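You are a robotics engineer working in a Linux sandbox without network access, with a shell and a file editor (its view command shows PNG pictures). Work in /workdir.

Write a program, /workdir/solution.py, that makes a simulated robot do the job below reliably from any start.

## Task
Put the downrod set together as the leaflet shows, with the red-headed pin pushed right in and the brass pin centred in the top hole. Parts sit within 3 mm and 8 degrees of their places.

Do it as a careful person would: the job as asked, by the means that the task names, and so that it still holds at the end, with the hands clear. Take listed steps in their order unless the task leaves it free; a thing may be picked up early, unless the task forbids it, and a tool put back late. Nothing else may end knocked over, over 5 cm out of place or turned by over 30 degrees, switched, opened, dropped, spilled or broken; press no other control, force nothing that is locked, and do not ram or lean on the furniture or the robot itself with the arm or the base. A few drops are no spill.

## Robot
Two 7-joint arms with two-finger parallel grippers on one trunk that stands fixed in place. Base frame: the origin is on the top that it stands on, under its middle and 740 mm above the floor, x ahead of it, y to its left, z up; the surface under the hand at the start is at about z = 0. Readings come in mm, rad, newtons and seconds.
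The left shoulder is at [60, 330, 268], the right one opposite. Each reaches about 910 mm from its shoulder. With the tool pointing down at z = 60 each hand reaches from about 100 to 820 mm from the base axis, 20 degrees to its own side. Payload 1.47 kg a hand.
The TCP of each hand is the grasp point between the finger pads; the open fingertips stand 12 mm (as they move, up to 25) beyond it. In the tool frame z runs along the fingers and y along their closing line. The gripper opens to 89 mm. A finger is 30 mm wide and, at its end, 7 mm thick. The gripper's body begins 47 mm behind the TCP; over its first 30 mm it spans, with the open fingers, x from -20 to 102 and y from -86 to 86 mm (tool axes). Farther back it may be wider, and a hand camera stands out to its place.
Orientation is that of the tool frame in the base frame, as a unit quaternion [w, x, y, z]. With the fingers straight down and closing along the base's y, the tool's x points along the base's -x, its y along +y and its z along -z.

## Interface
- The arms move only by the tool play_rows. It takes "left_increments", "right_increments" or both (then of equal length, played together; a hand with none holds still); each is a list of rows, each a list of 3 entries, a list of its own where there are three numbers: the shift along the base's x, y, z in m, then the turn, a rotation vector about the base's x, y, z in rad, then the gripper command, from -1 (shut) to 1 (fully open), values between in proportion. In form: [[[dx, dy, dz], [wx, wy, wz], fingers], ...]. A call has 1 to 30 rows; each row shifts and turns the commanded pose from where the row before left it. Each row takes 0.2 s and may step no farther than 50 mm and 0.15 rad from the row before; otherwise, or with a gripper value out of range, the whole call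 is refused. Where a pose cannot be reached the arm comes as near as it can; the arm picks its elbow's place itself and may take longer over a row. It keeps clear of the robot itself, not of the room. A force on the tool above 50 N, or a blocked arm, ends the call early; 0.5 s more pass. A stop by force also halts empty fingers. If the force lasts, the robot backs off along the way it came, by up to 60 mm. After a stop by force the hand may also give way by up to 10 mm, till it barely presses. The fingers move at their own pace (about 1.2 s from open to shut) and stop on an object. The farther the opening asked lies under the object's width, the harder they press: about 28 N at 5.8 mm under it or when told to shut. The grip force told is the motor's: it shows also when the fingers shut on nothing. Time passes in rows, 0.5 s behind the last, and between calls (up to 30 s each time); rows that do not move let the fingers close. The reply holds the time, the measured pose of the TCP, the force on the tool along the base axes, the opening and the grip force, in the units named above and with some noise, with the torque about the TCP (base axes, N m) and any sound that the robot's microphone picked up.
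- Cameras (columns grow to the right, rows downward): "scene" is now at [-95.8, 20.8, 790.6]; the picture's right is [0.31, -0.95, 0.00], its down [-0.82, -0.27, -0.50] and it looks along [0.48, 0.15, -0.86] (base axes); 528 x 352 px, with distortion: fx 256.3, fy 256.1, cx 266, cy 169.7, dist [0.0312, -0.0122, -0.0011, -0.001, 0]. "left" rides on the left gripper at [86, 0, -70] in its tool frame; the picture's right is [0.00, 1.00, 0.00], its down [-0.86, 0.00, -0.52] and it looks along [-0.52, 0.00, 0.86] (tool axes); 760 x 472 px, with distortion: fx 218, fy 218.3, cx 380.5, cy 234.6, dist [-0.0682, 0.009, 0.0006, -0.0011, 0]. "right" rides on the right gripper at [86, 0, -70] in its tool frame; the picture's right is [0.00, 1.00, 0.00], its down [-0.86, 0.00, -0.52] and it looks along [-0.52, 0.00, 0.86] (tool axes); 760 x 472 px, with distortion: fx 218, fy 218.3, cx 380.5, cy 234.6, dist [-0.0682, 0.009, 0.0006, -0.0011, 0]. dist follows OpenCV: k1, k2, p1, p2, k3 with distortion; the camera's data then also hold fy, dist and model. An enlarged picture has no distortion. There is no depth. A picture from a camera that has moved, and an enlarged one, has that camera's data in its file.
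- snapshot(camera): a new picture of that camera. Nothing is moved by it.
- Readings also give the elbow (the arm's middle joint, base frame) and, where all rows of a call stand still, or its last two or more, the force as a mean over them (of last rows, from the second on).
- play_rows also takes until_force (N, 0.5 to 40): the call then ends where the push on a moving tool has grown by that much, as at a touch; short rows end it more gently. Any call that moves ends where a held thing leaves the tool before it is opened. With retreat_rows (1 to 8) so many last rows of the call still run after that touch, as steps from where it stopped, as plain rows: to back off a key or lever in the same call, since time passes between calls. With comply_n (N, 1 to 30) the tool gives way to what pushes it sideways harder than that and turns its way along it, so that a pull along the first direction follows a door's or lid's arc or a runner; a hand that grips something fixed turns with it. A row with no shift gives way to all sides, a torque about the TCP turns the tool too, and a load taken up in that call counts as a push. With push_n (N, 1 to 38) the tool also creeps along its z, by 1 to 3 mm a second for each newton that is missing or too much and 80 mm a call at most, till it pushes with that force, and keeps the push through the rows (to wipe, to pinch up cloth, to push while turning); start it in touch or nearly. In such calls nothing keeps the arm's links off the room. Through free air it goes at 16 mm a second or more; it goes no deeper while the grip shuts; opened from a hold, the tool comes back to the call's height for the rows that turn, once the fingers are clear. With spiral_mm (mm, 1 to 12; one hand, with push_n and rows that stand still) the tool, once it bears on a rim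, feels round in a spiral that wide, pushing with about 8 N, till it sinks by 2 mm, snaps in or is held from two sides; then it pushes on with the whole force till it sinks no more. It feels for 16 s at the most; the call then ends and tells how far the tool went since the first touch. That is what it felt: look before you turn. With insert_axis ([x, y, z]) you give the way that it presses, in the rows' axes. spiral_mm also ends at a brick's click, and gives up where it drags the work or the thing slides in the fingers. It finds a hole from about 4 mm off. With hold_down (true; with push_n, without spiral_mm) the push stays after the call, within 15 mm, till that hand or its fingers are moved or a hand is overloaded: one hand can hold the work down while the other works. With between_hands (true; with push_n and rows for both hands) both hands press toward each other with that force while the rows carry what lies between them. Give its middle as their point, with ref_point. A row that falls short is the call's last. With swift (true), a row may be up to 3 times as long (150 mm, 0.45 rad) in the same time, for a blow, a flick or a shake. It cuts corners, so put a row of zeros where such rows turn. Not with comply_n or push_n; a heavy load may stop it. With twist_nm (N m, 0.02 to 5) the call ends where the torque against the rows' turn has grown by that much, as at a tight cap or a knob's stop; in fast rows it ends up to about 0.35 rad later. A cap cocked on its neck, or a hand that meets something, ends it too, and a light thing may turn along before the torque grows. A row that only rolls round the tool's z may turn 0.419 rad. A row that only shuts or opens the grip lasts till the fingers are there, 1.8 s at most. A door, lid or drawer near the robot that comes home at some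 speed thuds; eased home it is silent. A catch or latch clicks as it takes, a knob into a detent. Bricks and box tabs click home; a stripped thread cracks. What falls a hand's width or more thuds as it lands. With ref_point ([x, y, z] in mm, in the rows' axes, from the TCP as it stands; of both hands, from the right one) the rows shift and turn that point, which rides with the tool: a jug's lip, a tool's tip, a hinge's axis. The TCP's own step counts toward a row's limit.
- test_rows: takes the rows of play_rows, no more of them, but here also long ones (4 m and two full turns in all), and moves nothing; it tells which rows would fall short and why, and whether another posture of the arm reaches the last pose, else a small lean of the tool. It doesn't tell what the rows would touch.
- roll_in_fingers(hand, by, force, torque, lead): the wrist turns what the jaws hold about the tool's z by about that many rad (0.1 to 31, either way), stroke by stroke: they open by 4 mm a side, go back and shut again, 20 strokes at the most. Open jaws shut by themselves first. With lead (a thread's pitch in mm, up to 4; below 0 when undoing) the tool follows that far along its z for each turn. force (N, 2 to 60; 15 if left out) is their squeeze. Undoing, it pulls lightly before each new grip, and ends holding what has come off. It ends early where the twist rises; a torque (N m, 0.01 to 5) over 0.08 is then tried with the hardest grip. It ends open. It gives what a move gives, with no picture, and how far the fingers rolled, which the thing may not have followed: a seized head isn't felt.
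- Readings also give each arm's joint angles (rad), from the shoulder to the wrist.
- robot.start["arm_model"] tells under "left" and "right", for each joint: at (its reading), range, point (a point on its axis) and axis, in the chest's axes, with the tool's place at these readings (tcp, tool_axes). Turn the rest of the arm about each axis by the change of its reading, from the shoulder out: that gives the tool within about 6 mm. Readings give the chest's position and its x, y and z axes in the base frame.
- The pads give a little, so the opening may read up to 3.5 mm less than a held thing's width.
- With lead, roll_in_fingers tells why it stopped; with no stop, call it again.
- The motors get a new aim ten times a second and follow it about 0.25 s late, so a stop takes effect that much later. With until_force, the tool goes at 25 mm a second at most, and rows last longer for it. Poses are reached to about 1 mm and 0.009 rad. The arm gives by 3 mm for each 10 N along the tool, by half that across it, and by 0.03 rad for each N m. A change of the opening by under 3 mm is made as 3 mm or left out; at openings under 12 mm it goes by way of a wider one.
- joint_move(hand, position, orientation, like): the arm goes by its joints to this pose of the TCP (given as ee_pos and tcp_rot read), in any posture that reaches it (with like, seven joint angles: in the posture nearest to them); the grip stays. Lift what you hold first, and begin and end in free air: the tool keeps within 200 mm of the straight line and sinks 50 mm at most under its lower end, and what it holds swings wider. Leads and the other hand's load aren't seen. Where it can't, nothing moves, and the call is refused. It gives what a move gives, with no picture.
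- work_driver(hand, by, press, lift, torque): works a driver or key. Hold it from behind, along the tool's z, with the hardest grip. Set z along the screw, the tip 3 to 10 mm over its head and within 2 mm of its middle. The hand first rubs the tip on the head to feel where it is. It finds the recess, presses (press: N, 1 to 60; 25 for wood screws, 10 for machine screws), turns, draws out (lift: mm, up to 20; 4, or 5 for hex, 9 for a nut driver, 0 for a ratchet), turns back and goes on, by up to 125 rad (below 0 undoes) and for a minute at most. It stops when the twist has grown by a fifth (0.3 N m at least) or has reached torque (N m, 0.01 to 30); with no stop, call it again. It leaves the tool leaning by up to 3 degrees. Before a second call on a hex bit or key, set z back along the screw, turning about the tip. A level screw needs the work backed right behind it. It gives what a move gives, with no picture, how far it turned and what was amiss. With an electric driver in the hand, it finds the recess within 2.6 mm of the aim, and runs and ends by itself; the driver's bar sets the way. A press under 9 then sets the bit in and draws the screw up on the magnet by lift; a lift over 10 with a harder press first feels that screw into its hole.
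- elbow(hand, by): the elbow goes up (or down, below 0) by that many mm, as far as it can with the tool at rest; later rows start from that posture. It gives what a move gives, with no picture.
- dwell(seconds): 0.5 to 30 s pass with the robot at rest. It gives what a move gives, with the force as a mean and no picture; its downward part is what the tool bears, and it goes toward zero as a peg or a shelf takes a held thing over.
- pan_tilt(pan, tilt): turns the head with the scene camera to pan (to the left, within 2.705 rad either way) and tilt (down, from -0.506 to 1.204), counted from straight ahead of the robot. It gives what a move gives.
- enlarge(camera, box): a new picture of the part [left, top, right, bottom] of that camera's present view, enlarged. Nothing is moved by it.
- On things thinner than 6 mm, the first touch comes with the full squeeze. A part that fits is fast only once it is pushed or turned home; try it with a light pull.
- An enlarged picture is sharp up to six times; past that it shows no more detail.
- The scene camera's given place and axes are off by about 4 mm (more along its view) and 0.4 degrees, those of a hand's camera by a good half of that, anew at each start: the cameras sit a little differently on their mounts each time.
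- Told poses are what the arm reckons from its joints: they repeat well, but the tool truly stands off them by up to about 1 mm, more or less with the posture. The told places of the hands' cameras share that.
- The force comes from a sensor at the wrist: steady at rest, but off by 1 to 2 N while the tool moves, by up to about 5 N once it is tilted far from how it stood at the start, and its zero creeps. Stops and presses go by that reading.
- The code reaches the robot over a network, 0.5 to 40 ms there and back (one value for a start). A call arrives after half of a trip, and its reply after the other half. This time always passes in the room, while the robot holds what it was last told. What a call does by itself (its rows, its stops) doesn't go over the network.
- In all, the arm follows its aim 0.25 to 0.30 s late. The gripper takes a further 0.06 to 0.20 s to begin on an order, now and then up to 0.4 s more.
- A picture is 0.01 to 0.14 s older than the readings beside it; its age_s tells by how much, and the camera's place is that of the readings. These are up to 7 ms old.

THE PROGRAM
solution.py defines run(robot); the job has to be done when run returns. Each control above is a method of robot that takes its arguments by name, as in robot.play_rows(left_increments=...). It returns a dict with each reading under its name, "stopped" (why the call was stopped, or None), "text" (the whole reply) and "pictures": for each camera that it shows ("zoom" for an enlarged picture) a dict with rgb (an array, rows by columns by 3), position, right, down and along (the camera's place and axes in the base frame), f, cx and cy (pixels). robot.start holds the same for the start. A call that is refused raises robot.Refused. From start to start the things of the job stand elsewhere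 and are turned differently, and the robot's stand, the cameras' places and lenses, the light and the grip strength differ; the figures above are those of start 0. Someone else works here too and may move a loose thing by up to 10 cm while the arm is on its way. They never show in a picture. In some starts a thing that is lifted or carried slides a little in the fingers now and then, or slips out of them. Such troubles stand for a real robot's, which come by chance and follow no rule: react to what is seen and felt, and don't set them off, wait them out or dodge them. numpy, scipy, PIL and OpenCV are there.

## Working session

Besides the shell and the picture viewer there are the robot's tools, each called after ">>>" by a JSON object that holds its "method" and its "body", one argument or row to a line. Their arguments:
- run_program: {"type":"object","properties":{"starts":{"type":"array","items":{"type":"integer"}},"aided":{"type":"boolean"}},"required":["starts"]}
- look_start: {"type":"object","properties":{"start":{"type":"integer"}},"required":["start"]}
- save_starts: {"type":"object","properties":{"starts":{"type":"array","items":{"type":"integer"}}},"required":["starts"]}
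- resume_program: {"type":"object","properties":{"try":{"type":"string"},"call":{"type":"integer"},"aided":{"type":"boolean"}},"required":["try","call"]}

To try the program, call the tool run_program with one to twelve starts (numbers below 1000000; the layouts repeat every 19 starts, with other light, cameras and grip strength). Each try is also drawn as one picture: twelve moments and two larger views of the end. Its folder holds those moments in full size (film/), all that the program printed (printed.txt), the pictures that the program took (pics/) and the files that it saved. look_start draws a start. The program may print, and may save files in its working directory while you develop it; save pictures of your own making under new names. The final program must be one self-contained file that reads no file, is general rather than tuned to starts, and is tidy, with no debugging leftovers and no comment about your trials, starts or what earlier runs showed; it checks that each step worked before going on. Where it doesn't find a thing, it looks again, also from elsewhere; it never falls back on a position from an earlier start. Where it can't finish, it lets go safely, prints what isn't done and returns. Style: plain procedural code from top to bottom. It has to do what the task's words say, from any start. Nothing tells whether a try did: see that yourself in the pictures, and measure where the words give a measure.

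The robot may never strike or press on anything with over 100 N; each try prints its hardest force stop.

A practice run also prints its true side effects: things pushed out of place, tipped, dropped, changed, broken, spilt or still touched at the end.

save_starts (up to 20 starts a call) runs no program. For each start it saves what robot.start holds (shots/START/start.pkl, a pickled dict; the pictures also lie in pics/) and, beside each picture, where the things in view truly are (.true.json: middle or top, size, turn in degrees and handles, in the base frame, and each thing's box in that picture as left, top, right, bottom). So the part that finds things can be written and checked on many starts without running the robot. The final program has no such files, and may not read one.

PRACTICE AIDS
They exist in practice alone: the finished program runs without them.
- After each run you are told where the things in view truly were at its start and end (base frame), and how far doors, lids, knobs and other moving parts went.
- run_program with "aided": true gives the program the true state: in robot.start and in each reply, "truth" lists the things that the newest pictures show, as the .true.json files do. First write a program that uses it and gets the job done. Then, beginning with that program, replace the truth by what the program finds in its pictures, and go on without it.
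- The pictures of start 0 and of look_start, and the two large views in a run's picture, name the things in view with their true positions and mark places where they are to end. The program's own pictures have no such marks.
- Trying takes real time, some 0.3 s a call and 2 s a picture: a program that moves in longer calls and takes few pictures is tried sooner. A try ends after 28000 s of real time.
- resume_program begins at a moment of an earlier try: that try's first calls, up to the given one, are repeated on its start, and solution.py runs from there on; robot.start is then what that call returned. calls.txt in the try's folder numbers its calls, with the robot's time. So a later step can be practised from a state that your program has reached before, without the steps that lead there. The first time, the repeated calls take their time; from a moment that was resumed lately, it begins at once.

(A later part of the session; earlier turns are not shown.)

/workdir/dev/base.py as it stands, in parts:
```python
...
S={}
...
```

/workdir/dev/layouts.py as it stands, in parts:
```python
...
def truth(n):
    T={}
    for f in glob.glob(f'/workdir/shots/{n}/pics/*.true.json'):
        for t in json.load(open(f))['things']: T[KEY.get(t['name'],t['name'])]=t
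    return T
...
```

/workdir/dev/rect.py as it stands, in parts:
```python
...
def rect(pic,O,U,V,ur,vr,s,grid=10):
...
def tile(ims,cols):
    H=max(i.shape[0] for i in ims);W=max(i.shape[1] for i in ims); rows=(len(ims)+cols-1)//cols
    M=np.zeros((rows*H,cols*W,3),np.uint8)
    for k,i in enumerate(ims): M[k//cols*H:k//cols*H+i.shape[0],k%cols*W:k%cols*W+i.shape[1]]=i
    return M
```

>>> {"method": "run_program", "body": {
  "starts": [0,1,2,3,4,5,6,7,8,9],
  "aided": true
}}

```text
start 0: the program crashed; ended at 14 s after 7 calls; force stops 0; side effects: none; picture: runs/013_start0/film.png
truly, at the start (base frame, mm): motor coupling middle [408.0, 221.0, 18.0], turned -171.0 degrees; short downrod middle [370.0, 405.0, 73.0], turned -60.0 degrees; red-headed pin middle [428.0, 70.0, 5.0], turned -121.0 degrees; coupling cover middle [204.0, 430.0, 23.0], turned 135.0 degrees; trim ring middle [300.0, 315.0, 6.0], turned 62.0 degrees; ceiling cup middle [410.0, -83.0, 23.0], turned -43.0 degrees; hanger ball middle [190.0, 142.0, 15.0], turned -90.0 degrees; brass pin middle [302.0, 55.0, 6.0], turned -131.0 degrees; downrod leaflet middle [613.0, 196.0, 133.0], turned -93.0 degrees
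truly, at the end (base frame, mm): motor coupling middle [408.0, 221.0, 18.0], turned -171.0 degrees; short downrod middle [370.0, 405.0, 73.0], turned -60.0 degrees; red-headed pin middle [428.0, 70.0, 5.0], turned -121.0 degrees; coupling cover middle [204.0, 430.0, 23.0], turned 135.0 degrees; trim ring middle [300.0, 315.0, 6.0], turned 62.0 degrees; ceiling cup middle [410.0, -83.0, 23.0], turned -43.0 degrees; hanger ball middle [190.0, 142.0, 15.0], turned -90.0 degrees; brass pin middle [302.0, 55.0, 6.0], turned -131.0 degrees
left [-0.2 -0.1  0.4] [-0.374, -0.278, 0.026, 1.948, 0.007, 1.477, 1.871] [33.2, 318.1, 564.0]
right [ 0.4 -0.3 -0.3] [0.838, 0.143, 0.059, 1.491, -0.01, 1.506, -1.497] [119.8, -258.1, 550.9]
left [ 0.2  0.2 -0.7] [-0.278, -0.874, -0.037, 2.349, -0.026, 1.66, 1.436] [-124.1, 280.0, 496.0]
right [0.1 0.7 0.1] [0.45, -0.909, 0.234, 2.339, 0.183, 1.691, 1.134] [-125.1, -406.0, 487.9]
Traceback (most recent call last):
  File "solution.py", line 132, in run
    straight_table=abs([t for t in L[0]['truth'] if 'leaf' in t['name']][0]['yaw']+90)<20
                       ~~~~~~~~~~~~~~~~~~~~~~~~~~~~~~~~~~~~~~~~~~~~~~~~~^^^
IndexError: list index out of range

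start 1: the program crashed; ended at 14 s after 7 calls; force stops 0; side effects: none; picture: runs/013_start1/film.png
truly, at the start (base frame, mm): motor coupling middle [355.0, 108.0, 18.0], turned -136.0 degrees; short downrod middle [320.0, 505.0, 73.0], turned -60.0 degrees; red-headed pin middle [175.0, 247.0, 5.0], turned -153.0 degrees; coupling cover middle [381.0, 234.0, 23.0], turned 45.0 degrees; trim ring middle [244.0, 554.0, 6.0], turned 120.0 degrees; ceiling cup middle [204.0, 15.0, 23.0], turned 81.0 degrees; hanger ball middle [280.0, 339.0, 15.0], turned -45.0 degrees; brass pin middle [301.0, 245.0, 3.0], turned 98.0 degrees; downrod leaflet middle [570.0, 238.0, 133.0], turned -91.0 degrees
truly, at the end (base frame, mm): motor coupling middle [355.0, 108.0, 18.0], turned -136.0 degrees; short downrod middle [320.0, 505.0, 73.0], turned -60.0 degrees; red-headed pin middle [175.0, 247.0, 5.0], turned -153.0 degrees; coupling cover middle [381.0, 234.0, 23.0], turned 45.0 degrees; trim ring middle [244.0, 554.0, 6.0], turned 120.0 degrees; ceiling cup middle [204.0, 15.0, 23.0], turned 81.0 degrees; hanger ball middle [280.0, 339.0, 15.0], turned -45.0 degrees; brass pin middle [301.0, 245.0, 3.0], turned 98.0 degrees
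left [ 0.  -0.4  0.4] [-0.627, -0.332, 0.108, 1.995, 0.035, 1.477, 1.752] [26.2, 299.1, 561.9]
right [ 0.1 -0.4 -0.6] [0.635, 0.215, 0.103, 1.4, -0.023, 1.529, -1.607] [147.9, -259.0, 543.0]
left [ 0.2  0.6 -0.7] [-0.527, -0.866, 0.016, 2.344, 0.014, 1.665, 1.382] [-103.2, 233.8, 498.1]
right [-1.3 -0.5 -0.6] [0.253, -0.916, 0.248, 2.339, 0.194, 1.702, 1.115] [-138.0, -367.9, 487.1]
Traceback (most recent call last):
  File "solution.py", line 132, in run
    straight_table=abs([t for t in L[0]['truth'] if 'leaf' in t['name']][0]['yaw']+90)<20
                       ~~~~~~~~~~~~~~~~~~~~~~~~~~~~~~~~~~~~~~~~~~~~~~~~~^^^
IndexError: list index out of range

start 2: the program crashed; ended at 13 s after 7 calls; force stops 0; side effects: none; picture: runs/013_start2/film.png
truly, at the start (base frame, mm): motor coupling middle [119.0, 84.0, 18.0], turned 83.0 degrees; short downrod middle [370.0, 455.0, 73.0], turned -60.0 degrees; red-headed pin middle [322.0, 177.0, 5.0], turned 22.0 degrees; coupling cover middle [418.0, 196.0, 23.0], turned -84.0 degrees; trim ring middle [359.0, 362.0, 6.0], turned -142.0 degrees; ceiling cup middle [356.0, -32.0, 23.0], turned 43.0 degrees; hanger ball middle [246.0, 332.0, 15.0], turned -148.0 degrees; brass pin middle [263.0, 257.0, 3.0], turned 166.0 degrees; downrod leaflet middle [616.0, 171.0, 133.0], turned -88.0 degrees
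truly, at the end (base frame, mm): motor coupling middle [119.0, 84.0, 18.0], turned 83.0 degrees; short downrod middle [370.0, 455.0, 73.0], turned -60.0 degrees; red-headed pin middle [322.0, 177.0, 5.0], turned 22.0 degrees; coupling cover middle [418.0, 196.0, 23.0], turned -84.0 degrees; trim ring middle [359.0, 362.0, 6.0], turned -142.0 degrees; ceiling cup middle [356.0, -32.0, 23.0], turned 43.0 degrees; hanger ball middle [246.0, 332.0, 15.0], turned -148.0 degrees; brass pin middle [263.0, 257.0, 3.0], turned 166.0 degrees
left [-0.3  0.6 -0.1] [-0.604, -0.559, 0.15, 2.166, 0.077, 1.529, 1.805] [-27.1, 260.0, 544.1]
right [ 0.1  0.5 -0.3] [0.689, 0.257, 0.07, 1.342, -0.014, 1.539, -1.597] [154.0, -248.0, 537.9]
left [ 0.5 -0.6 -0.3] [-0.456, -0.869, 0.035, 2.346, 0.028, 1.665, 1.365] [-109.9, 244.9, 497.1]
right [-0.4  1.  -0.4] [0.347, -0.906, 0.213, 2.344, 0.171, 1.686, 1.155] [-131.0, -387.1, 488.9]
Traceback (most recent call last):
  File "solution.py", line 132, in run
    straight_table=abs([t for t in L[0]['truth'] if 'leaf' in t['name']][0]['yaw']+90)<20
                       ~~~~~~~~~~~~~~~~~~~~~~~~~~~~~~~~~~~~~~~~~~~~~~~~~^^^
IndexError: list index out of range

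start 3: the program crashed; ended at 13 s after 7 calls; force stops 0; side effects: none; picture: runs/013_start3/film.png
truly, at the start (base frame, mm): motor coupling middle [227.0, 196.0, 18.0], turned 53.0 degrees; short downrod middle [370.0, 455.0, 73.0], turned -60.0 degrees; red-headed pin middle [106.0, 114.0, 5.0], turned -87.0 degrees; coupling cover middle [291.0, 329.0, 23.0], turned -115.0 degrees; trim ring middle [503.0, 412.0, 6.0], turned 3.0 degrees; ceiling cup middle [409.0, -92.0, 23.0], turned -4.0 degrees; hanger ball middle [418.0, 214.0, 15.0], turned -95.0 degrees; brass pin middle [440.0, 23.0, 3.0], turned 57.0 degrees; downrod leaflet middle [622.0, 146.0, 133.0], turned -91.0 degrees
truly, at the end (base frame, mm): motor coupling middle [227.0, 196.0, 18.0], turned 53.0 degrees; short downrod middle [370.0, 455.0, 73.0], turned -60.0 degrees; red-headed pin middle [106.0, 114.0, 5.0], turned -87.0 degrees; coupling cover middle [291.0, 329.0, 23.0], turned -115.0 degrees; trim ring middle [503.0, 412.0, 6.0], turned 3.0 degrees; ceiling cup middle [409.0, -92.0, 23.0], turned -4.0 degrees; hanger ball middle [418.0, 214.0, 15.0], turned -95.0 degrees; brass pin middle [440.0, 23.0, 3.0], turned 57.0 degrees
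left [-0.3  0.4 -0.6] [-0.541, -0.532, 0.075, 2.155, 0.037, 1.515, 1.805] [-27.0, 273.0, 547.0]
right [-0.2 -0.5  0. ] [0.785, 0.335, 0.007, 1.232, 0.0, 1.571, -1.576] [162.9, -226.9, 528.0]
left [ 0.  -0.4  0.5] [-0.417, -0.864, -0.009, 2.34, -0.009, 1.67, 1.407] [-113.1, 254.1, 497.9]
right [ 0.5 -0.5 -0.2] [0.487, -0.89, 0.161, 2.346, 0.129, 1.674, 1.208] [-115.9, -414.2, 493.0]
Traceback (most recent call last):
  File "solution.py", line 132, in run
    straight_table=abs([t for t in L[0]['truth'] if 'leaf' in t['name']][0]['yaw']+90)<20
                       ~~~~~~~~~~~~~~~~~~~~~~~~~~~~~~~~~~~~~~~~~~~~~~~~~^^^
IndexError: list index out of range

start 4: the program ran to its end; ended at 40 s after 17 calls; force stops 0; side effects: none; picture: runs/013_start4/film.png
truly, at the start (base frame, mm): motor coupling middle [257.0, 101.0, 18.0], turned -157.0 degrees; short downrod middle [320.0, 405.0, 73.0], turned -60.0 degrees; red-headed pin middle [247.0, -65.0, 5.0], turned -6.0 degrees; coupling cover middle [316.0, 220.0, 23.0], turned 87.0 degrees; trim ring middle [139.0, 194.0, 6.0], turned -4.0 degrees; ceiling cup middle [288.0, -121.0, 23.0], turned 177.0 degrees; hanger ball middle [354.0, 22.0, 15.0], turned -84.0 degrees; brass pin middle [306.0, -12.0, 3.0], turned 54.0 degrees; downrod leaflet middle [553.0, 253.0, 133.0], turned -83.0 degrees
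truly, at the end (base frame, mm): motor coupling middle [257.0, 101.0, 18.0], turned -157.0 degrees; short downrod middle [320.0, 405.0, 73.0], turned -60.0 degrees; red-headed pin middle [247.0, -65.0, 5.0], turned -6.0 degrees; coupling cover middle [316.0, 220.0, 23.0], turned 87.0 degrees; trim ring middle [139.0, 194.0, 6.0], turned -4.0 degrees; ceiling cup middle [288.0, -121.0, 23.0], turned 177.0 degrees; hanger ball middle [354.0, 22.0, 15.0], turned -84.0 degrees; brass pin middle [306.0, -12.0, 3.0], turned 54.0 degrees
left [-0.4  0.3 -0.8] [-0.852, -0.129, 0.579, 1.782, 0.07, 1.471, 1.911] [85.1, 314.9, 564.0]
right [-0.3  0.3 -0.2] [1.33, -0.12, -0.545, 1.775, -0.065, 1.468, -1.566] [89.0, -327.0, 563.9]
left [0.4 0.1 0.3] [-0.649, -0.902, 0.225, 2.337, 0.176, 1.693, 1.136] [-91.1, 200.7, 490.0]
right [ 0.5 -0.  -0.2] [0.674, -0.871, 0.035, 2.346, 0.028, 1.663, 1.356] [-90.2, -447.0, 497.2]
left [ 0.1  0.1 -0.4] [-0.873, -0.609, -0.054, 2.264, -0.031, 1.484, 1.035] [-22.1, 236.1, 538.0]
right [-0.6 -0.7  0. ] [0.026, -0.824, -0.618, 2.232, -0.438, 1.625, 1.503] [-125.0, -365.0, 499.1]
left [-0.3 -0.1  0.3] [-0.176, -0.574, 0.229, 2.108, 0.122, 1.597, 0.019] [-52.2, 298.2, 542.0]
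left [-0.1 -0.   0.9] [-0.876, -0.609, -0.056, 2.26, -0.026, 1.487, 1.03] [-22.0, 236.2, 538.1]
right [ 0.4 -0.2  0.1] [0.853, -0.646, -0.447, 2.103, -0.267, 1.63, 0.466] [-14.0, -448.9, 530.9]
right [-0.2  0.4  0. ] [1.009, -0.087, -0.171, 1.702, -0.016, 1.525, 0.838] [80.9, -313.1, 564.0]
right [ 0.1 -0.1  0.2] [0.075, -0.85, -0.637, 2.232, -0.466, 1.641, 1.539] [-129.1, -375.9, 493.0]

start 5: the program crashed; ended at 13 s after 7 calls; force stops 0; side effects: none; picture: runs/013_start5/film.png
truly, at the start (base frame, mm): motor coupling middle [230.0, 341.0, 18.0], turned 80.0 degrees; short downrod middle [370.0, 355.0, 73.0], turned -60.0 degrees; red-headed pin middle [233.0, -134.0, 5.0], turned -26.0 degrees; coupling cover middle [136.0, 130.0, 23.0], turned 108.0 degrees; trim ring middle [173.0, 16.0, 6.0], turned 174.0 degrees; ceiling cup middle [343.0, -154.0, 23.0], turned -1.0 degrees; hanger ball middle [351.0, 176.0, 15.0], turned 52.0 degrees; brass pin middle [271.0, -46.0, 6.0], turned -100.0 degrees; downrod leaflet middle [597.0, 38.0, 133.0], turned -84.0 degrees
truly, at the end (base frame, mm): motor coupling middle [230.0, 341.0, 18.0], turned 80.0 degrees; short downrod middle [370.0, 355.0, 73.0], turned -60.0 degrees; red-headed pin middle [233.0, -134.0, 5.0], turned -26.0 degrees; coupling cover middle [136.0, 130.0, 23.0], turned 108.0 degrees; trim ring middle [173.0, 16.0, 6.0], turned 174.0 degrees; ceiling cup middle [343.0, -154.0, 23.0], turned -1.0 degrees; hanger ball middle [351.0, 176.0, 15.0], turned 52.0 degrees; brass pin middle [271.0, -46.0, 6.0], turned -100.0 degrees
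left [0.2 0.  0.2] [-1.077, -0.314, 0.613, 1.916, 0.178, 1.484, 1.785] [63.2, 271.9, 560.0]
right [0.4 0.6 0.1] [0.812, 0.119, 0.066, 1.522, -0.003, 1.501, -1.511] [116.8, -265.0, 552.9]
left [-0.2  0.4  0.2] [-0.829, -0.911, 0.253, 2.334, 0.204, 1.705, 1.093] [-66.1, 174.0, 487.9]
right [-1.  -0.9 -0.6] [0.412, -0.918, 0.239, 2.342, 0.195, 1.698, 1.11] [-130.1, -399.1, 487.0]
Traceback (most recent call last):
  File "solution.py", line 132, in run
    straight_table=abs([t for t in L[0]['truth'] if 'leaf' in t['name']][0]['yaw']+90)<20
                       ~~~~~~~~~~~~~~~~~~~~~~~~~~~~~~~~~~~~~~~~~~~~~~~~~^^^
IndexError: list index out of range

start 6: the program ran to its end; ended at 28 s after 13 calls; force stops 0; side effects: none; picture: runs/013_start6/film.png
truly, at the start (base frame, mm): motor coupling middle [439.0, -144.0, 18.0], turned 145.0 degrees; short downrod middle [223.0, 18.0, 73.0], turned -15.0 degrees; red-headed pin middle [322.0, -409.0, 5.0], turned 17.0 degrees; coupling cover middle [184.0, -272.0, 23.0], turned -127.0 degrees; trim ring middle [320.0, -35.0, 6.0], turned -58.0 degrees; ceiling cup middle [525.0, -385.0, 23.0], turned 124.0 degrees; hanger ball middle [557.0, -522.0, 15.0], turned 147.0 degrees; brass pin middle [310.0, -244.0, 3.0], turned 155.0 degrees; downrod leaflet middle [491.0, 63.0, 133.0], turned -46.0 degrees
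truly, at the end (base frame, mm): motor coupling middle [439.0, -144.0, 18.0], turned 145.0 degrees; short downrod middle [223.0, 18.0, 73.0], turned -15.0 degrees; red-headed pin middle [322.0, -409.0, 5.0], turned 17.0 degrees; coupling cover middle [184.0, -272.0, 23.0], turned -127.0 degrees; trim ring middle [320.0, -35.0, 6.0], turned -58.0 degrees; ceiling cup middle [525.0, -385.0, 23.0], turned 124.0 degrees; hanger ball middle [557.0, -522.0, 15.0], turned 147.0 degrees; brass pin middle [310.0, -244.0, 3.0], turned 155.0 degrees; downrod leaflet middle [491.0, 63.0, 133.0], turned -46.0 degrees
left [-0.2 -0.2  0.2] [0.569, 0.195, 0.159, 1.424, -0.03, 1.525, -1.609] [146.2, 264.9, 544.9]
right [-0.3 -0.2  0.2] [-0.942, -0.335, 0.435, 1.965, 0.14, 1.48, 1.752] [48.3, -275.0, 559.9]
left [0.  0.6 0. ] [0.175, -0.925, 0.278, 2.335, 0.218, 1.71, 1.061] [-143.0, 351.1, 485.0]
right [-0.5  0.2  0.1] [-0.761, -0.892, 0.188, 2.339, 0.143, 1.688, 1.182] [-74.9, -188.0, 491.9]
right [ 0.1 -0.2  0.1] [-0.897, -0.606, -0.035, 2.26, -0.023, 1.487, 1.025] [-17.9, -234.0, 538.9]
right [0.3 0.1 0.2] [-0.199, -0.572, 0.241, 2.105, 0.136, 1.6, 0.009] [-51.0, -294.9, 542.0]
right [-0.5 -0.1  0.5] [-0.084, -0.361, 0.824, 1.829, 0.258, 1.566, 0.705] [-7.1, -286.0, 554.9]
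right [ 0.4 -0.5  0.1] [-0.904, -0.609, -0.033, 2.264, -0.017, 1.484, 1.021] [-18.1, -233.0, 537.9]

start 7: the program crashed; ended at 18 s after 7 calls; force stops 0; side effects: none; picture: runs/013_start7/film.png
truly, at the start (base frame, mm): motor coupling middle [212.0, 96.0, 18.0], turned -106.0 degrees; short downrod middle [370.0, 255.0, 73.0], turned -60.0 degrees; red-headed pin middle [260.0, -115.0, 8.0], turned 177.0 degrees; coupling cover middle [351.0, 104.0, 23.0], turned -83.0 degrees; trim ring middle [161.0, 262.0, 6.0], turned 128.0 degrees; ceiling cup middle [377.0, -161.0, 23.0], turned -60.0 degrees; hanger ball middle [174.0, -109.0, 15.0], turned 143.0 degrees; brass pin middle [389.0, 13.0, 3.0], turned -37.0 degrees; downrod leaflet middle [596.0, -3.0, 133.0], turned -94.0 degrees
truly, at the end (base frame, mm): motor coupling middle [212.0, 96.0, 18.0], turned -106.0 degrees; short downrod middle [370.0, 255.0, 73.0], turned -60.0 degrees; red-headed pin middle [260.0, -115.0, 8.0], turned 177.0 degrees; coupling cover middle [351.0, 104.0, 23.0], turned -83.0 degrees; trim ring middle [161.0, 262.0, 6.0], turned 128.0 degrees; ceiling cup middle [377.0, -161.0, 23.0], turned -60.0 degrees; hanger ball middle [174.0, -109.0, 15.0], turned 143.0 degrees; brass pin middle [389.0, 13.0, 3.0], turned -37.0 degrees
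left [-0.2  0.1  0.2] [0.738, -0.693, -0.41, 2.197, -0.258, 1.593, -1.871] [-37.0, 447.0, 524.0]
right [-0.1 -0.1  0.1] [0.564, -0.157, 0.131, 1.833, 0.019, 1.461, -1.639] [60.8, -321.0, 566.1]
left [-0.4  0.2  0.1] [-0.325, -0.908, 0.229, 2.34, 0.18, 1.695, 1.129] [-124.9, 254.9, 488.8]
right [ 0.9 -1.1  0.5] [-0.012, -0.972, 0.356, 2.327, 0.3, 1.749, 0.941] [-154.1, -309.0, 474.0]
Traceback (most recent call last):
  File "solution.py", line 132, in run
    straight_table=abs([t for t in L[0]['truth'] if 'leaf' in t['name']][0]['yaw']+90)<20
                       ~~~~~~~~~~~~~~~~~~~~~~~~~~~~~~~~~~~~~~~~~~~~~~~~~^^^
IndexError: list index out of range

start 8: the program crashed; ended at 14 s after 7 calls; force stops 0; side effects: none; picture: runs/013_start8/film.png
truly, at the start (base frame, mm): motor coupling middle [310.0, 264.0, 18.0], turned -53.0 degrees; short downrod middle [320.0, 505.0, 73.0], turned -60.0 degrees; red-headed pin middle [207.0, -13.0, 5.0], turned 39.0 degrees; coupling cover middle [125.0, 441.0, 23.0], turned 2.0 degrees; trim ring middle [149.0, 225.0, 6.0], turned -144.0 degrees; ceiling cup middle [366.0, 85.0, 23.0], turned -73.0 degrees; hanger ball middle [426.0, 275.0, 15.0], turned 72.0 degrees; downrod leaflet middle [592.0, 300.0, 133.0], turned -93.0 degrees
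truly, at the end (base frame, mm): motor coupling middle [310.0, 264.0, 18.0], turned -53.0 degrees; short downrod middle [320.0, 505.0, 73.0], turned -60.0 degrees; red-headed pin middle [207.0, -13.0, 5.0], turned 39.0 degrees; coupling cover middle [125.0, 441.0, 23.0], turned 2.0 degrees; trim ring middle [149.0, 225.0, 6.0], turned -144.0 degrees; ceiling cup middle [366.0, 85.0, 23.0], turned -73.0 degrees; hanger ball middle [426.0, 275.0, 15.0], turned 72.0 degrees; brass pin middle [100.0, 150.0, 3.0], turned 90.0 degrees
left [ 0.  -0.6 -0.4] [-0.71, -0.452, 0.106, 2.094, 0.047, 1.496, 1.702] [2.0, 273.2, 554.0]
right [-0.1  0.4  0.1] [0.665, 0.195, 0.056, 1.421, -0.014, 1.524, -1.616] [144.0, -261.0, 544.9]
left [0.1 0.7 0.1] [-0.609, -0.871, 0.019, 2.346, 0.017, 1.662, 1.37] [-95.0, 219.9, 496.8]
right [0.4 1.2 0. ] [0.279, -0.909, 0.229, 2.34, 0.182, 1.688, 1.129] [-134.9, -374.2, 488.9]
Traceback (most recent call last):
  File "solution.py", line 132, in run
    straight_table=abs([t for t in L[0]['truth'] if 'leaf' in t['name']][0]['yaw']+90)<20
                       ~~~~~~~~~~~~~~~~~~~~~~~~~~~~~~~~~~~~~~~~~~~~~~~~~^^^
IndexError: list index out of range

start 9: the program crashed; ended at 19 s after 7 calls; force stops 0; side effects: none; picture: runs/013_start9/film.png
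truly, at the start (base frame, mm): motor coupling middle [112.0, -138.0, 18.0], turned 145.0 degrees; short downrod middle [370.0, 255.0, 73.0], turned -60.0 degrees; red-headed pin middle [262.0, -124.0, 16.0], turned -90.0 degrees; coupling cover middle [494.0, 356.0, 23.0], turned 30.0 degrees; trim ring middle [218.0, 241.0, 6.0], turned 129.0 degrees; ceiling cup middle [184.0, 63.0, 23.0], turned 36.0 degrees; hanger ball middle [447.0, 3.0, 15.0], turned -70.0 degrees; brass pin middle [305.0, 57.0, 3.0], turned -42.0 degrees; downrod leaflet middle [617.0, 3.0, 133.0], turned -90.0 degrees
truly, at the end (base frame, mm): motor coupling middle [112.0, -138.0, 18.0], turned 145.0 degrees; short downrod middle [370.0, 255.0, 73.0], turned -60.0 degrees; red-headed pin middle [262.0, -124.0, 16.0], turned -90.0 degrees; coupling cover middle [494.0, 356.0, 23.0], turned 30.0 degrees; trim ring middle [218.0, 241.0, 6.0], turned 129.0 degrees; ceiling cup middle [184.0, 63.0, 23.0], turned 36.0 degrees; hanger ball middle [447.0, 3.0, 15.0], turned -70.0 degrees; brass pin middle [305.0, 57.0, 3.0], turned -42.0 degrees
left [-0.2  0.2  0.2] [0.927, -0.33, -0.26, 1.983, -0.086, 1.475, -1.655] [42.9, 375.1, 562.0]
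right [ 0.2  0.4 -0.5] [1.367, -0.618, -0.841, 1.983, -0.449, 1.597, -1.74] [69.9, -476.3, 527.1]
left [-0.4 -1.4 -0.1] [0.185, -0.909, 0.225, 2.342, 0.18, 1.689, 1.152] [-137.8, 355.0, 488.1]
right [-0.9 -0.8 -0.5] [0.232, -0.871, -0.028, 2.346, -0.026, 1.667, 1.438] [-124.9, -375.0, 496.9]
Traceback (most recent call last):
  File "solution.py", line 132, in run
    straight_table=abs([t for t in L[0]['truth'] if 'leaf' in t['name']][0]['yaw']+90)<20
                       ~~~~~~~~~~~~~~~~~~~~~~~~~~~~~~~~~~~~~~~~~~~~~~~~~^^^
IndexError: list index out of range
```

```bash
cd /workdir; sed -i "s/for t in L\[0\]\['truth'\]/for t in robot.start['truth']/; /^    print(h,np.round/d" dev/survey_data.py; cat src/a_head.py dev/survey_data.py > solution.py
```

```text
(no output)
```

>>> {"method": "run_program", "body": {
  "starts": [0,1,5,7,8,9,11,14,16,18],
  "aided": true
}}

```text
start 0: the program ran to its end; ended at 39 s after 17 calls; force stops 0; side effects: none; picture: runs/014_start0/film.png
truly, at the start (base frame, mm): motor coupling middle [408.0, 221.0, 18.0], turned -171.0 degrees; short downrod middle [370.0, 405.0, 73.0], turned -60.0 degrees; red-headed pin middle [428.0, 70.0, 5.0], turned -121.0 degrees; coupling cover middle [204.0, 430.0, 23.0], turned 135.0 degrees; trim ring middle [300.0, 315.0, 6.0], turned 62.0 degrees; ceiling cup middle [410.0, -83.0, 23.0], turned -43.0 degrees; hanger ball middle [190.0, 142.0, 15.0], turned -90.0 degrees; brass pin middle [302.0, 55.0, 6.0], turned -131.0 degrees; downrod leaflet middle [613.0, 196.0, 133.0], turned -93.0 degrees
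truly, at the end (base frame, mm): motor coupling middle [408.0, 221.0, 18.0], turned -171.0 degrees; short downrod middle [370.0, 405.0, 73.0], turned -60.0 degrees; red-headed pin middle [428.0, 70.0, 5.0], turned -121.0 degrees; coupling cover middle [204.0, 430.0, 23.0], turned 135.0 degrees; trim ring middle [300.0, 315.0, 6.0], turned 62.0 degrees; ceiling cup middle [410.0, -83.0, 23.0], turned -43.0 degrees; hanger ball middle [190.0, 142.0, 15.0], turned -90.0 degrees; brass pin middle [302.0, 55.0, 6.0], turned -131.0 degrees

start 1: the program ran to its end; ended at 39 s after 17 calls; force stops 0; side effects: none; picture: runs/014_start1/film.png
truly, at the start (base frame, mm): motor coupling middle [355.0, 108.0, 18.0], turned -136.0 degrees; short downrod middle [320.0, 505.0, 73.0], turned -60.0 degrees; red-headed pin middle [175.0, 247.0, 5.0], turned -153.0 degrees; coupling cover middle [381.0, 234.0, 23.0], turned 45.0 degrees; trim ring middle [244.0, 554.0, 6.0], turned 120.0 degrees; ceiling cup middle [204.0, 15.0, 23.0], turned 81.0 degrees; hanger ball middle [280.0, 339.0, 15.0], turned -45.0 degrees; brass pin middle [301.0, 245.0, 3.0], turned 98.0 degrees; downrod leaflet middle [570.0, 238.0, 133.0], turned -91.0 degrees
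truly, at the end (base frame, mm): motor coupling middle [355.0, 108.0, 18.0], turned -136.0 degrees; short downrod middle [320.0, 505.0, 73.0], turned -60.0 degrees; red-headed pin middle [175.0, 247.0, 5.0], turned -153.0 degrees; coupling cover middle [381.0, 234.0, 23.0], turned 45.0 degrees; trim ring middle [244.0, 554.0, 6.0], turned 120.0 degrees; ceiling cup middle [204.0, 15.0, 23.0], turned 81.0 degrees; hanger ball middle [280.0, 339.0, 15.0], turned -45.0 degrees; brass pin middle [301.0, 245.0, 3.0], turned 98.0 degrees

start 5: the program ran to its end; ended at 40 s after 17 calls; force stops 0; side effects: none; picture: runs/014_start5/film.png
truly, at the start (base frame, mm): motor coupling middle [230.0, 341.0, 18.0], turned 80.0 degrees; short downrod middle [370.0, 355.0, 73.0], turned -60.0 degrees; red-headed pin middle [233.0, -134.0, 5.0], turned -26.0 degrees; coupling cover middle [136.0, 130.0, 23.0], turned 108.0 degrees; trim ring middle [173.0, 16.0, 6.0], turned 174.0 degrees; ceiling cup middle [343.0, -154.0, 23.0], turned -1.0 degrees; hanger ball middle [351.0, 176.0, 15.0], turned 52.0 degrees; brass pin middle [271.0, -46.0, 6.0], turned -100.0 degrees; downrod leaflet middle [597.0, 38.0, 133.0], turned -84.0 degrees
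truly, at the end (base frame, mm): motor coupling middle [230.0, 341.0, 18.0], turned 80.0 degrees; short downrod middle [370.0, 355.0, 73.0], turned -60.0 degrees; red-headed pin middle [233.0, -134.0, 5.0], turned -26.0 degrees; coupling cover middle [136.0, 130.0, 23.0], turned 108.0 degrees; trim ring middle [173.0, 16.0, 6.0], turned 174.0 degrees; ceiling cup middle [343.0, -154.0, 23.0], turned -1.0 degrees; hanger ball middle [351.0, 176.0, 15.0], turned 52.0 degrees; brass pin middle [271.0, -46.0, 6.0], turned -100.0 degrees

start 7: the program ran to its end; ended at 45 s after 17 calls; force stops 0; side effects: none; picture: runs/014_start7/film.png
truly, at the start (base frame, mm): motor coupling middle [212.0, 96.0, 18.0], turned -106.0 degrees; short downrod middle [370.0, 255.0, 73.0], turned -60.0 degrees; red-headed pin middle [260.0, -115.0, 8.0], turned 177.0 degrees; coupling cover middle [351.0, 104.0, 23.0], turned -83.0 degrees; trim ring middle [161.0, 262.0, 6.0], turned 128.0 degrees; ceiling cup middle [377.0, -161.0, 23.0], turned -60.0 degrees; hanger ball middle [174.0, -109.0, 15.0], turned 143.0 degrees; brass pin middle [389.0, 13.0, 3.0], turned -37.0 degrees; downrod leaflet middle [596.0, -3.0, 133.0], turned -94.0 degrees
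truly, at the end (base frame, mm): motor coupling middle [212.0, 96.0, 18.0], turned -106.0 degrees; short downrod middle [370.0, 255.0, 73.0], turned -60.0 degrees; red-headed pin middle [260.0, -115.0, 8.0], turned 177.0 degrees; coupling cover middle [351.0, 104.0, 23.0], turned -83.0 degrees; trim ring middle [161.0, 262.0, 6.0], turned 128.0 degrees; ceiling cup middle [377.0, -161.0, 23.0], turned -60.0 degrees; hanger ball middle [174.0, -109.0, 15.0], turned 143.0 degrees; brass pin middle [389.0, 13.0, 3.0], turned -37.0 degrees

start 8: the program ran to its end; ended at 39 s after 17 calls; force stops 0; side effects: none; picture: runs/014_start8/film.png
truly, at the start (base frame, mm): motor coupling middle [310.0, 264.0, 18.0], turned -53.0 degrees; short downrod middle [320.0, 505.0, 73.0], turned -60.0 degrees; red-headed pin middle [207.0, -13.0, 5.0], turned 39.0 degrees; coupling cover middle [125.0, 441.0, 23.0], turned 2.0 degrees; trim ring middle [149.0, 225.0, 6.0], turned -144.0 degrees; ceiling cup middle [366.0, 85.0, 23.0], turned -73.0 degrees; hanger ball middle [426.0, 275.0, 15.0], turned 72.0 degrees; downrod leaflet middle [592.0, 300.0, 133.0], turned -93.0 degrees
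truly, at the end (base frame, mm): motor coupling middle [310.0, 264.0, 18.0], turned -53.0 degrees; short downrod middle [320.0, 505.0, 73.0], turned -60.0 degrees; red-headed pin middle [207.0, -13.0, 5.0], turned 39.0 degrees; coupling cover middle [125.0, 441.0, 23.0], turned 2.0 degrees; trim ring middle [149.0, 225.0, 6.0], turned -144.0 degrees; ceiling cup middle [366.0, 85.0, 23.0], turned -73.0 degrees; hanger ball middle [426.0, 275.0, 15.0], turned 72.0 degrees; brass pin middle [100.0, 150.0, 3.0], turned 90.0 degrees

start 9: the program ran to its end; ended at 45 s after 17 calls; force stops 0; side effects: none; picture: runs/014_start9/film.png
truly, at the start (base frame, mm): motor coupling middle [112.0, -138.0, 18.0], turned 145.0 degrees; short downrod middle [370.0, 255.0, 73.0], turned -60.0 degrees; red-headed pin middle [262.0, -124.0, 16.0], turned -90.0 degrees; coupling cover middle [494.0, 356.0, 23.0], turned 30.0 degrees; trim ring middle [218.0, 241.0, 6.0], turned 129.0 degrees; ceiling cup middle [184.0, 63.0, 23.0], turned 36.0 degrees; hanger ball middle [447.0, 3.0, 15.0], turned -70.0 degrees; brass pin middle [305.0, 57.0, 3.0], turned -42.0 degrees; downrod leaflet middle [617.0, 3.0, 133.0], turned -90.0 degrees
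truly, at the end (base frame, mm): motor coupling middle [112.0, -138.0, 18.0], turned 145.0 degrees; short downrod middle [370.0, 255.0, 73.0], turned -60.0 degrees; red-headed pin middle [262.0, -124.0, 16.0], turned -90.0 degrees; coupling cover middle [494.0, 356.0, 23.0], turned 30.0 degrees; trim ring middle [218.0, 241.0, 6.0], turned 129.0 degrees; ceiling cup middle [184.0, 63.0, 23.0], turned 36.0 degrees; hanger ball middle [447.0, 3.0, 15.0], turned -70.0 degrees; brass pin middle [305.0, 57.0, 3.0], turned -42.0 degrees

start 11: the program ran to its end; ended at 28 s after 13 calls; force stops 0; side effects: none; picture: runs/014_start11/film.png
truly, at the start (base frame, mm): motor coupling middle [137.0, -241.0, 18.0], turned 30.0 degrees; short downrod middle [152.0, 88.0, 73.0], turned -15.0 degrees; red-headed pin middle [211.0, -294.0, 5.0], turned -128.0 degrees; coupling cover middle [195.0, -91.0, 23.0], turned -93.0 degrees; trim ring middle [288.0, 4.0, 6.0], turned -46.0 degrees; ceiling cup middle [517.0, -367.0, 23.0], turned 84.0 degrees; hanger ball middle [466.0, -169.0, 15.0], turned -73.0 degrees; brass pin middle [395.0, -121.0, 3.0], turned 17.0 degrees; downrod leaflet middle [526.0, 68.0, 133.0], turned -44.0 degrees
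truly, at the end (base frame, mm): motor coupling middle [137.0, -241.0, 18.0], turned 30.0 degrees; short downrod middle [152.0, 88.0, 73.0], turned -15.0 degrees; red-headed pin middle [211.0, -294.0, 5.0], turned -128.0 degrees; coupling cover middle [195.0, -91.0, 23.0], turned -93.0 degrees; trim ring middle [288.0, 4.0, 6.0], turned -46.0 degrees; ceiling cup middle [517.0, -367.0, 23.0], turned 84.0 degrees; hanger ball middle [466.0, -169.0, 15.0], turned -73.0 degrees; brass pin middle [395.0, -121.0, 3.0], turned 17.0 degrees; downrod leaflet middle [526.0, 68.0, 133.0], turned -44.0 degrees

start 14: the program ran to its end; ended at 45 s after 18 calls; force stops 0; side effects: none; picture: runs/014_start14/film.png
truly, at the start (base frame, mm): motor coupling middle [362.0, 53.0, 18.0], turned -4.0 degrees; short downrod middle [320.0, 455.0, 73.0], turned -60.0 degrees; red-headed pin middle [212.0, 76.0, 16.0], turned -90.0 degrees; coupling cover middle [207.0, 336.0, 23.0], turned -14.0 degrees; trim ring middle [250.0, 203.0, 6.0], turned -165.0 degrees; ceiling cup middle [118.0, 205.0, 23.0], turned -2.0 degrees; hanger ball middle [105.0, 61.0, 15.0], turned -130.0 degrees; brass pin middle [356.0, 189.0, 3.0], turned 53.0 degrees; downrod leaflet middle [554.0, 242.0, 133.0], turned -82.0 degrees
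truly, at the end (base frame, mm): motor coupling middle [362.0, 53.0, 18.0], turned -4.0 degrees; short downrod middle [320.0, 455.0, 73.0], turned -60.0 degrees; red-headed pin middle [212.0, 76.0, 16.0], turned -90.0 degrees; coupling cover middle [207.0, 336.0, 23.0], turned -14.0 degrees; trim ring middle [250.0, 203.0, 6.0], turned -165.0 degrees; ceiling cup middle [118.0, 205.0, 23.0], turned -2.0 degrees; hanger ball middle [105.0, 61.0, 15.0], turned -130.0 degrees; brass pin middle [356.0, 189.0, 3.0], turned 53.0 degrees

start 16: the program ran to its end; ended at 38 s after 17 calls; force stops 0; side effects: none; picture: runs/014_start16/film.png
truly, at the start (base frame, mm): motor coupling middle [382.0, 180.0, 18.0], turned 32.0 degrees; short downrod middle [320.0, 405.0, 73.0], turned -60.0 degrees; red-headed pin middle [208.0, 95.0, 5.0], turned 8.0 degrees; coupling cover middle [170.0, 389.0, 23.0], turned 109.0 degrees; trim ring middle [76.0, 192.0, 6.0], turned 88.0 degrees; ceiling cup middle [332.0, -98.0, 23.0], turned -153.0 degrees; hanger ball middle [142.0, -26.0, 15.0], turned -99.0 degrees; brass pin middle [216.0, 203.0, 3.0], turned 76.0 degrees; downrod leaflet middle [585.0, 65.0, 133.0], turned -94.0 degrees
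truly, at the end (base frame, mm): motor coupling middle [382.0, 180.0, 18.0], turned 32.0 degrees; short downrod middle [320.0, 405.0, 73.0], turned -60.0 degrees; red-headed pin middle [208.0, 95.0, 5.0], turned 8.0 degrees; coupling cover middle [170.0, 389.0, 23.0], turned 109.0 degrees; trim ring middle [76.0, 192.0, 6.0], turned 88.0 degrees; ceiling cup middle [332.0, -98.0, 23.0], turned -153.0 degrees; hanger ball middle [142.0, -26.0, 15.0], turned -99.0 degrees; brass pin middle [216.0, 203.0, 3.0], turned 76.0 degrees

start 18: the program ran to its end; ended at 45 s after 17 calls; force stops 0; side effects: none; picture: runs/014_start18/film.png
truly, at the start (base frame, mm): motor coupling middle [323.0, -20.0, 18.0], turned 124.0 degrees; short downrod middle [370.0, 255.0, 73.0], turned -60.0 degrees; red-headed pin middle [158.0, -212.0, 5.0], turned 130.0 degrees; coupling cover middle [145.0, 72.0, 23.0], turned 5.0 degrees; trim ring middle [416.0, 322.0, 6.0], turned -20.0 degrees; ceiling cup middle [370.0, -281.0, 23.0], turned 81.0 degrees; hanger ball middle [252.0, 73.0, 15.0], turned 74.0 degrees; brass pin middle [332.0, -117.0, 6.0], turned -94.0 degrees; downrod leaflet middle [608.0, 120.0, 133.0], turned -98.0 degrees
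truly, at the end (base frame, mm): motor coupling middle [323.0, -20.0, 18.0], turned 124.0 degrees; short downrod middle [370.0, 255.0, 73.0], turned -60.0 degrees; red-headed pin middle [158.0, -212.0, 5.0], turned 130.0 degrees; coupling cover middle [145.0, 72.0, 23.0], turned 5.0 degrees; trim ring middle [416.0, 322.0, 6.0], turned -20.0 degrees; ceiling cup middle [370.0, -281.0, 23.0], turned 81.0 degrees; hanger ball middle [252.0, 73.0, 15.0], turned 74.0 degrees; brass pin middle [332.0, -117.0, 6.0], turned -94.0 degrees
```

```bash
cd /workdir; python3 - <<'E'
import pickle,cv2,numpy as np,sys
sys.path.insert(0,'dev')
from rect import tile
ims=[]
for n in (0,8,11,16,18):
    L=pickle.load(open(f'runs/014_start{n}/log.pkl','rb'))
    row=[]
    for e in L[1:]:
        im=e['pic']['rgb'][...,::-1]
        if n==0: print(e['tag'],im.shape,e['pic']['f'],e['pic']['cx'],e['pic']['cy'])
        row.append(cv2.resize(im,(456,284),interpolation=cv2.INTER_AREA))
    while len(row)<4: row.append(np.zeros_like(row[0]))
    ims+=row
cv2.imwrite('pics/m1.png',tile(ims,4))
E
```

```text
scenez (354, 528, 3) 346.2 265.9 186.9
left (473, 760, 3) 369.2 378.7 401.5
right (473, 760, 3) 369.2 378.7 401.5
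right (473, 760, 3) 369.2 378.7 401.5
```

View /workdir/pics/m1.png

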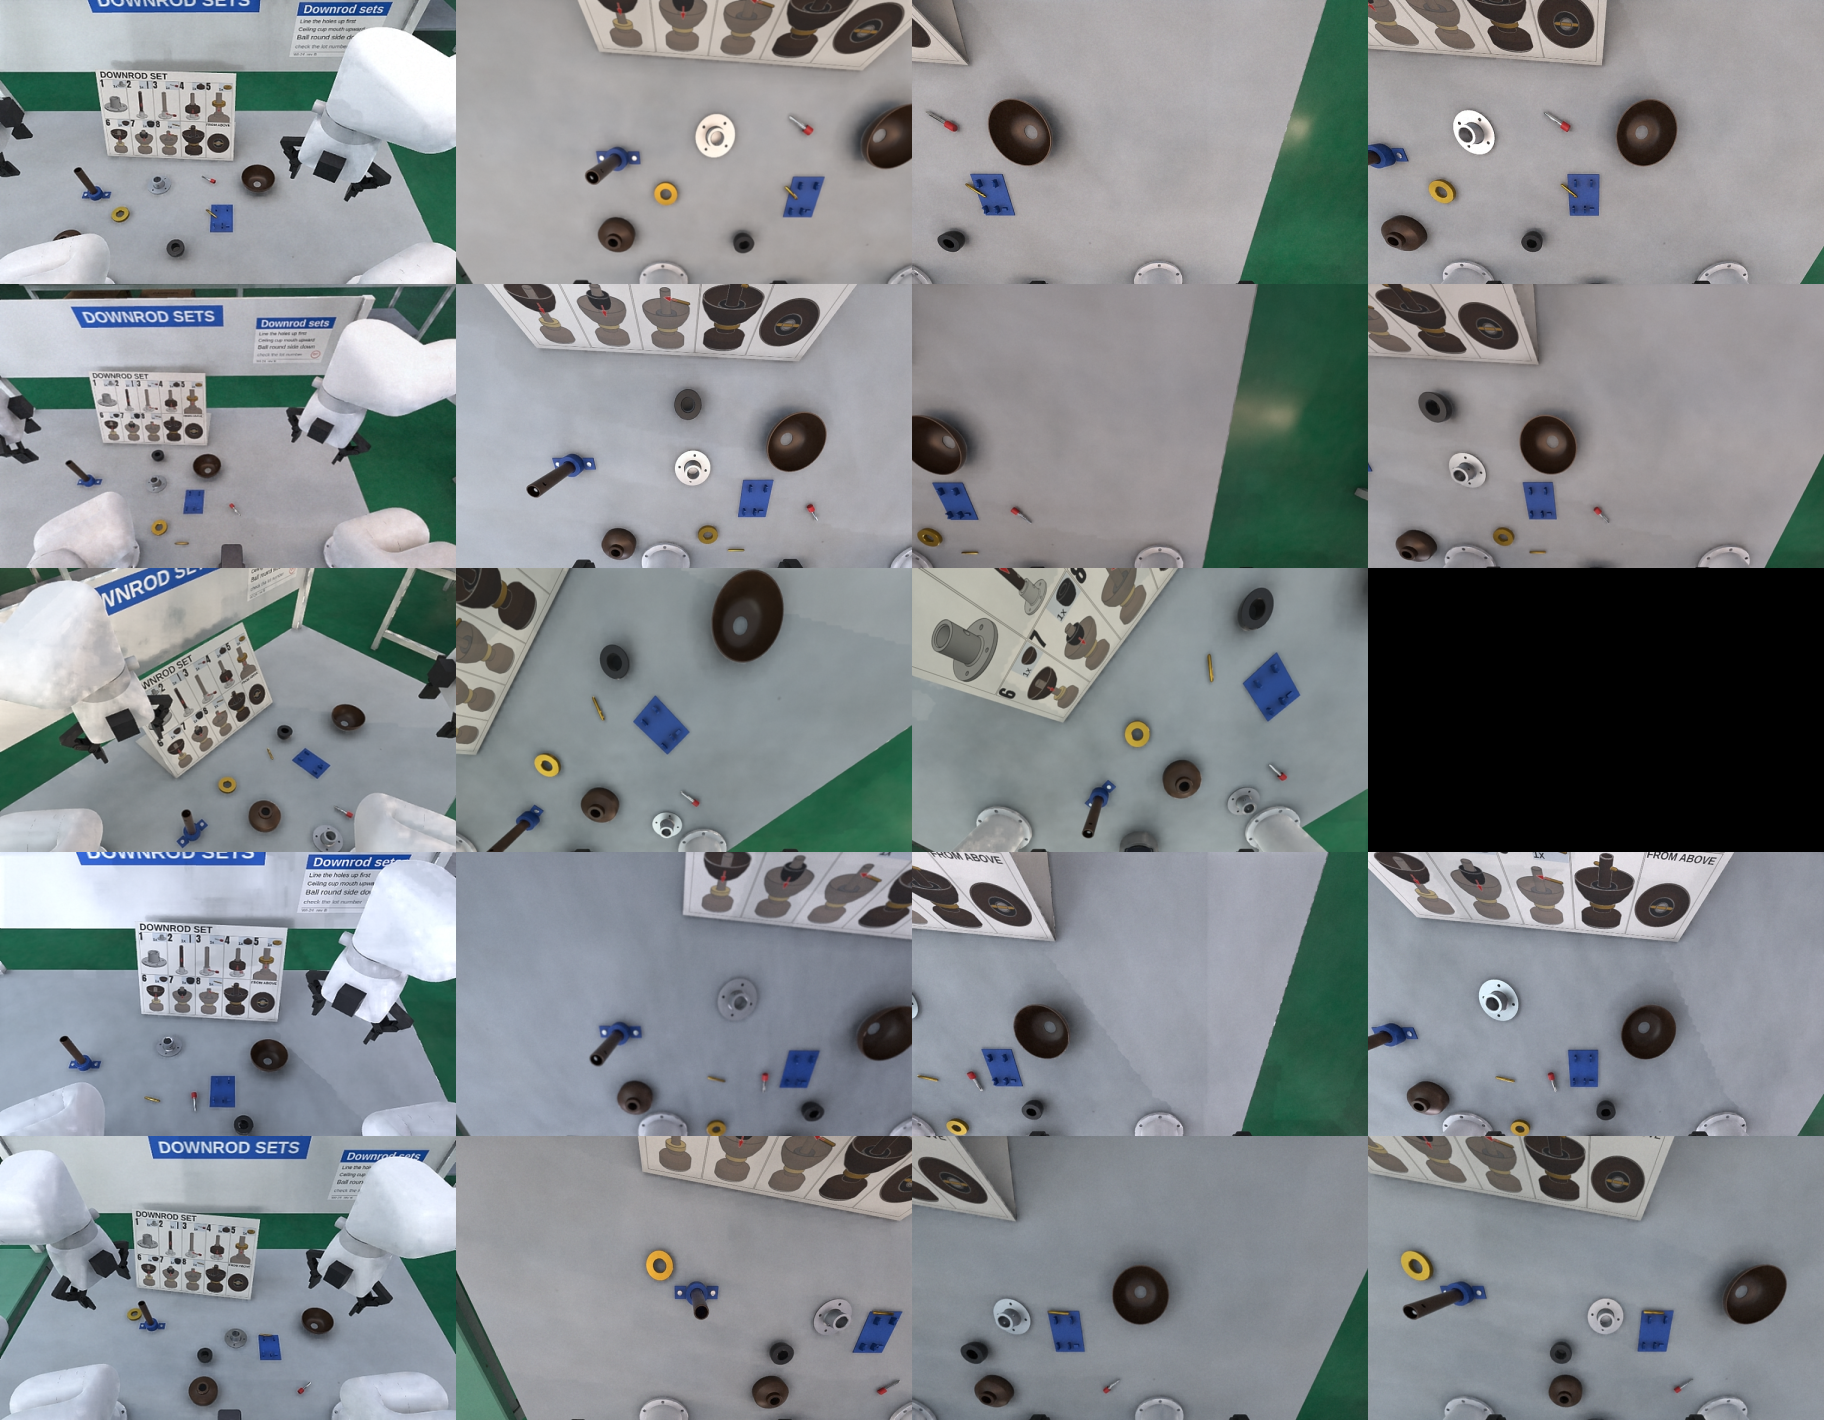

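```bash
cd /workdir; python3 - <<'E'
import pickle,cv2,numpy as np,sys
sys.path.insert(0,'dev')
from rect import *
from layouts import truth
# triangulate the board by sweeping planes between views
def lf(n):
    t=truth(n)['leaflet']; a=np.radians(t['yaw']); u=np.array([np.cos(a),np.sin(a),0]); nn=np.array([-u[1],u[0],0]); return np.r_[t['centre'][:2],0.],u,nn
res=[]
for n in (9,0,16):
    c,u,nn=lf(n); S=pickle.load(open(f'shots/{n}/start.pkl','rb')); L=pickle.load(open(f'runs/014_start{n}/log.pkl','rb'))
    A,B=L[1]['pic'],S['pictures']['right' if n!=9 else 'left']
    best=[]
    for d0 in range(-110,-80,3):
        for ang in range(50,75,2):
            V=np.cos(np.radians(ang))*nn+[0,0,np.sin(np.radians(ang))]
            a,b=[cv2.GaussianBlur(rect(p,c+d0*nn,u,V,(-200,200),(10,170),0.5,0).mean(2),(0,0),1.5).ravel() for p in (A,B)]
            best.append((np.corrcoef(a,b)[0,1],d0,ang))
    print(n,max(best))
ims=[]
for n in (9,16):
    c,u,nn=lf(n); L=pickle.load(open(f'runs/014_start{n}/log.pkl','rb')); S=pickle.load(open(f'shots/{n}/start.pkl','rb')); _,d0,ang=0,-96,60
    V=np.cos(np.radians(ang))*nn+[0,0,np.sin(np.radians(ang))]
    ims+=[rect(p,c+d0*nn,u,V,(-240,240),(-30,340),1.5,50) for p in (L[1]['pic'],S['pictures']['right' if n!=9 else 'left'])]
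cv2.imwrite('pics/m1.png',tile(ims,2))
E
```

```text
9 (np.float64(0.782018216438289), -107, 62)
0 (np.float64(0.7676055362087103), -83, 74)
16 (np.float64(0.8607933593317872), -92, 64)
```

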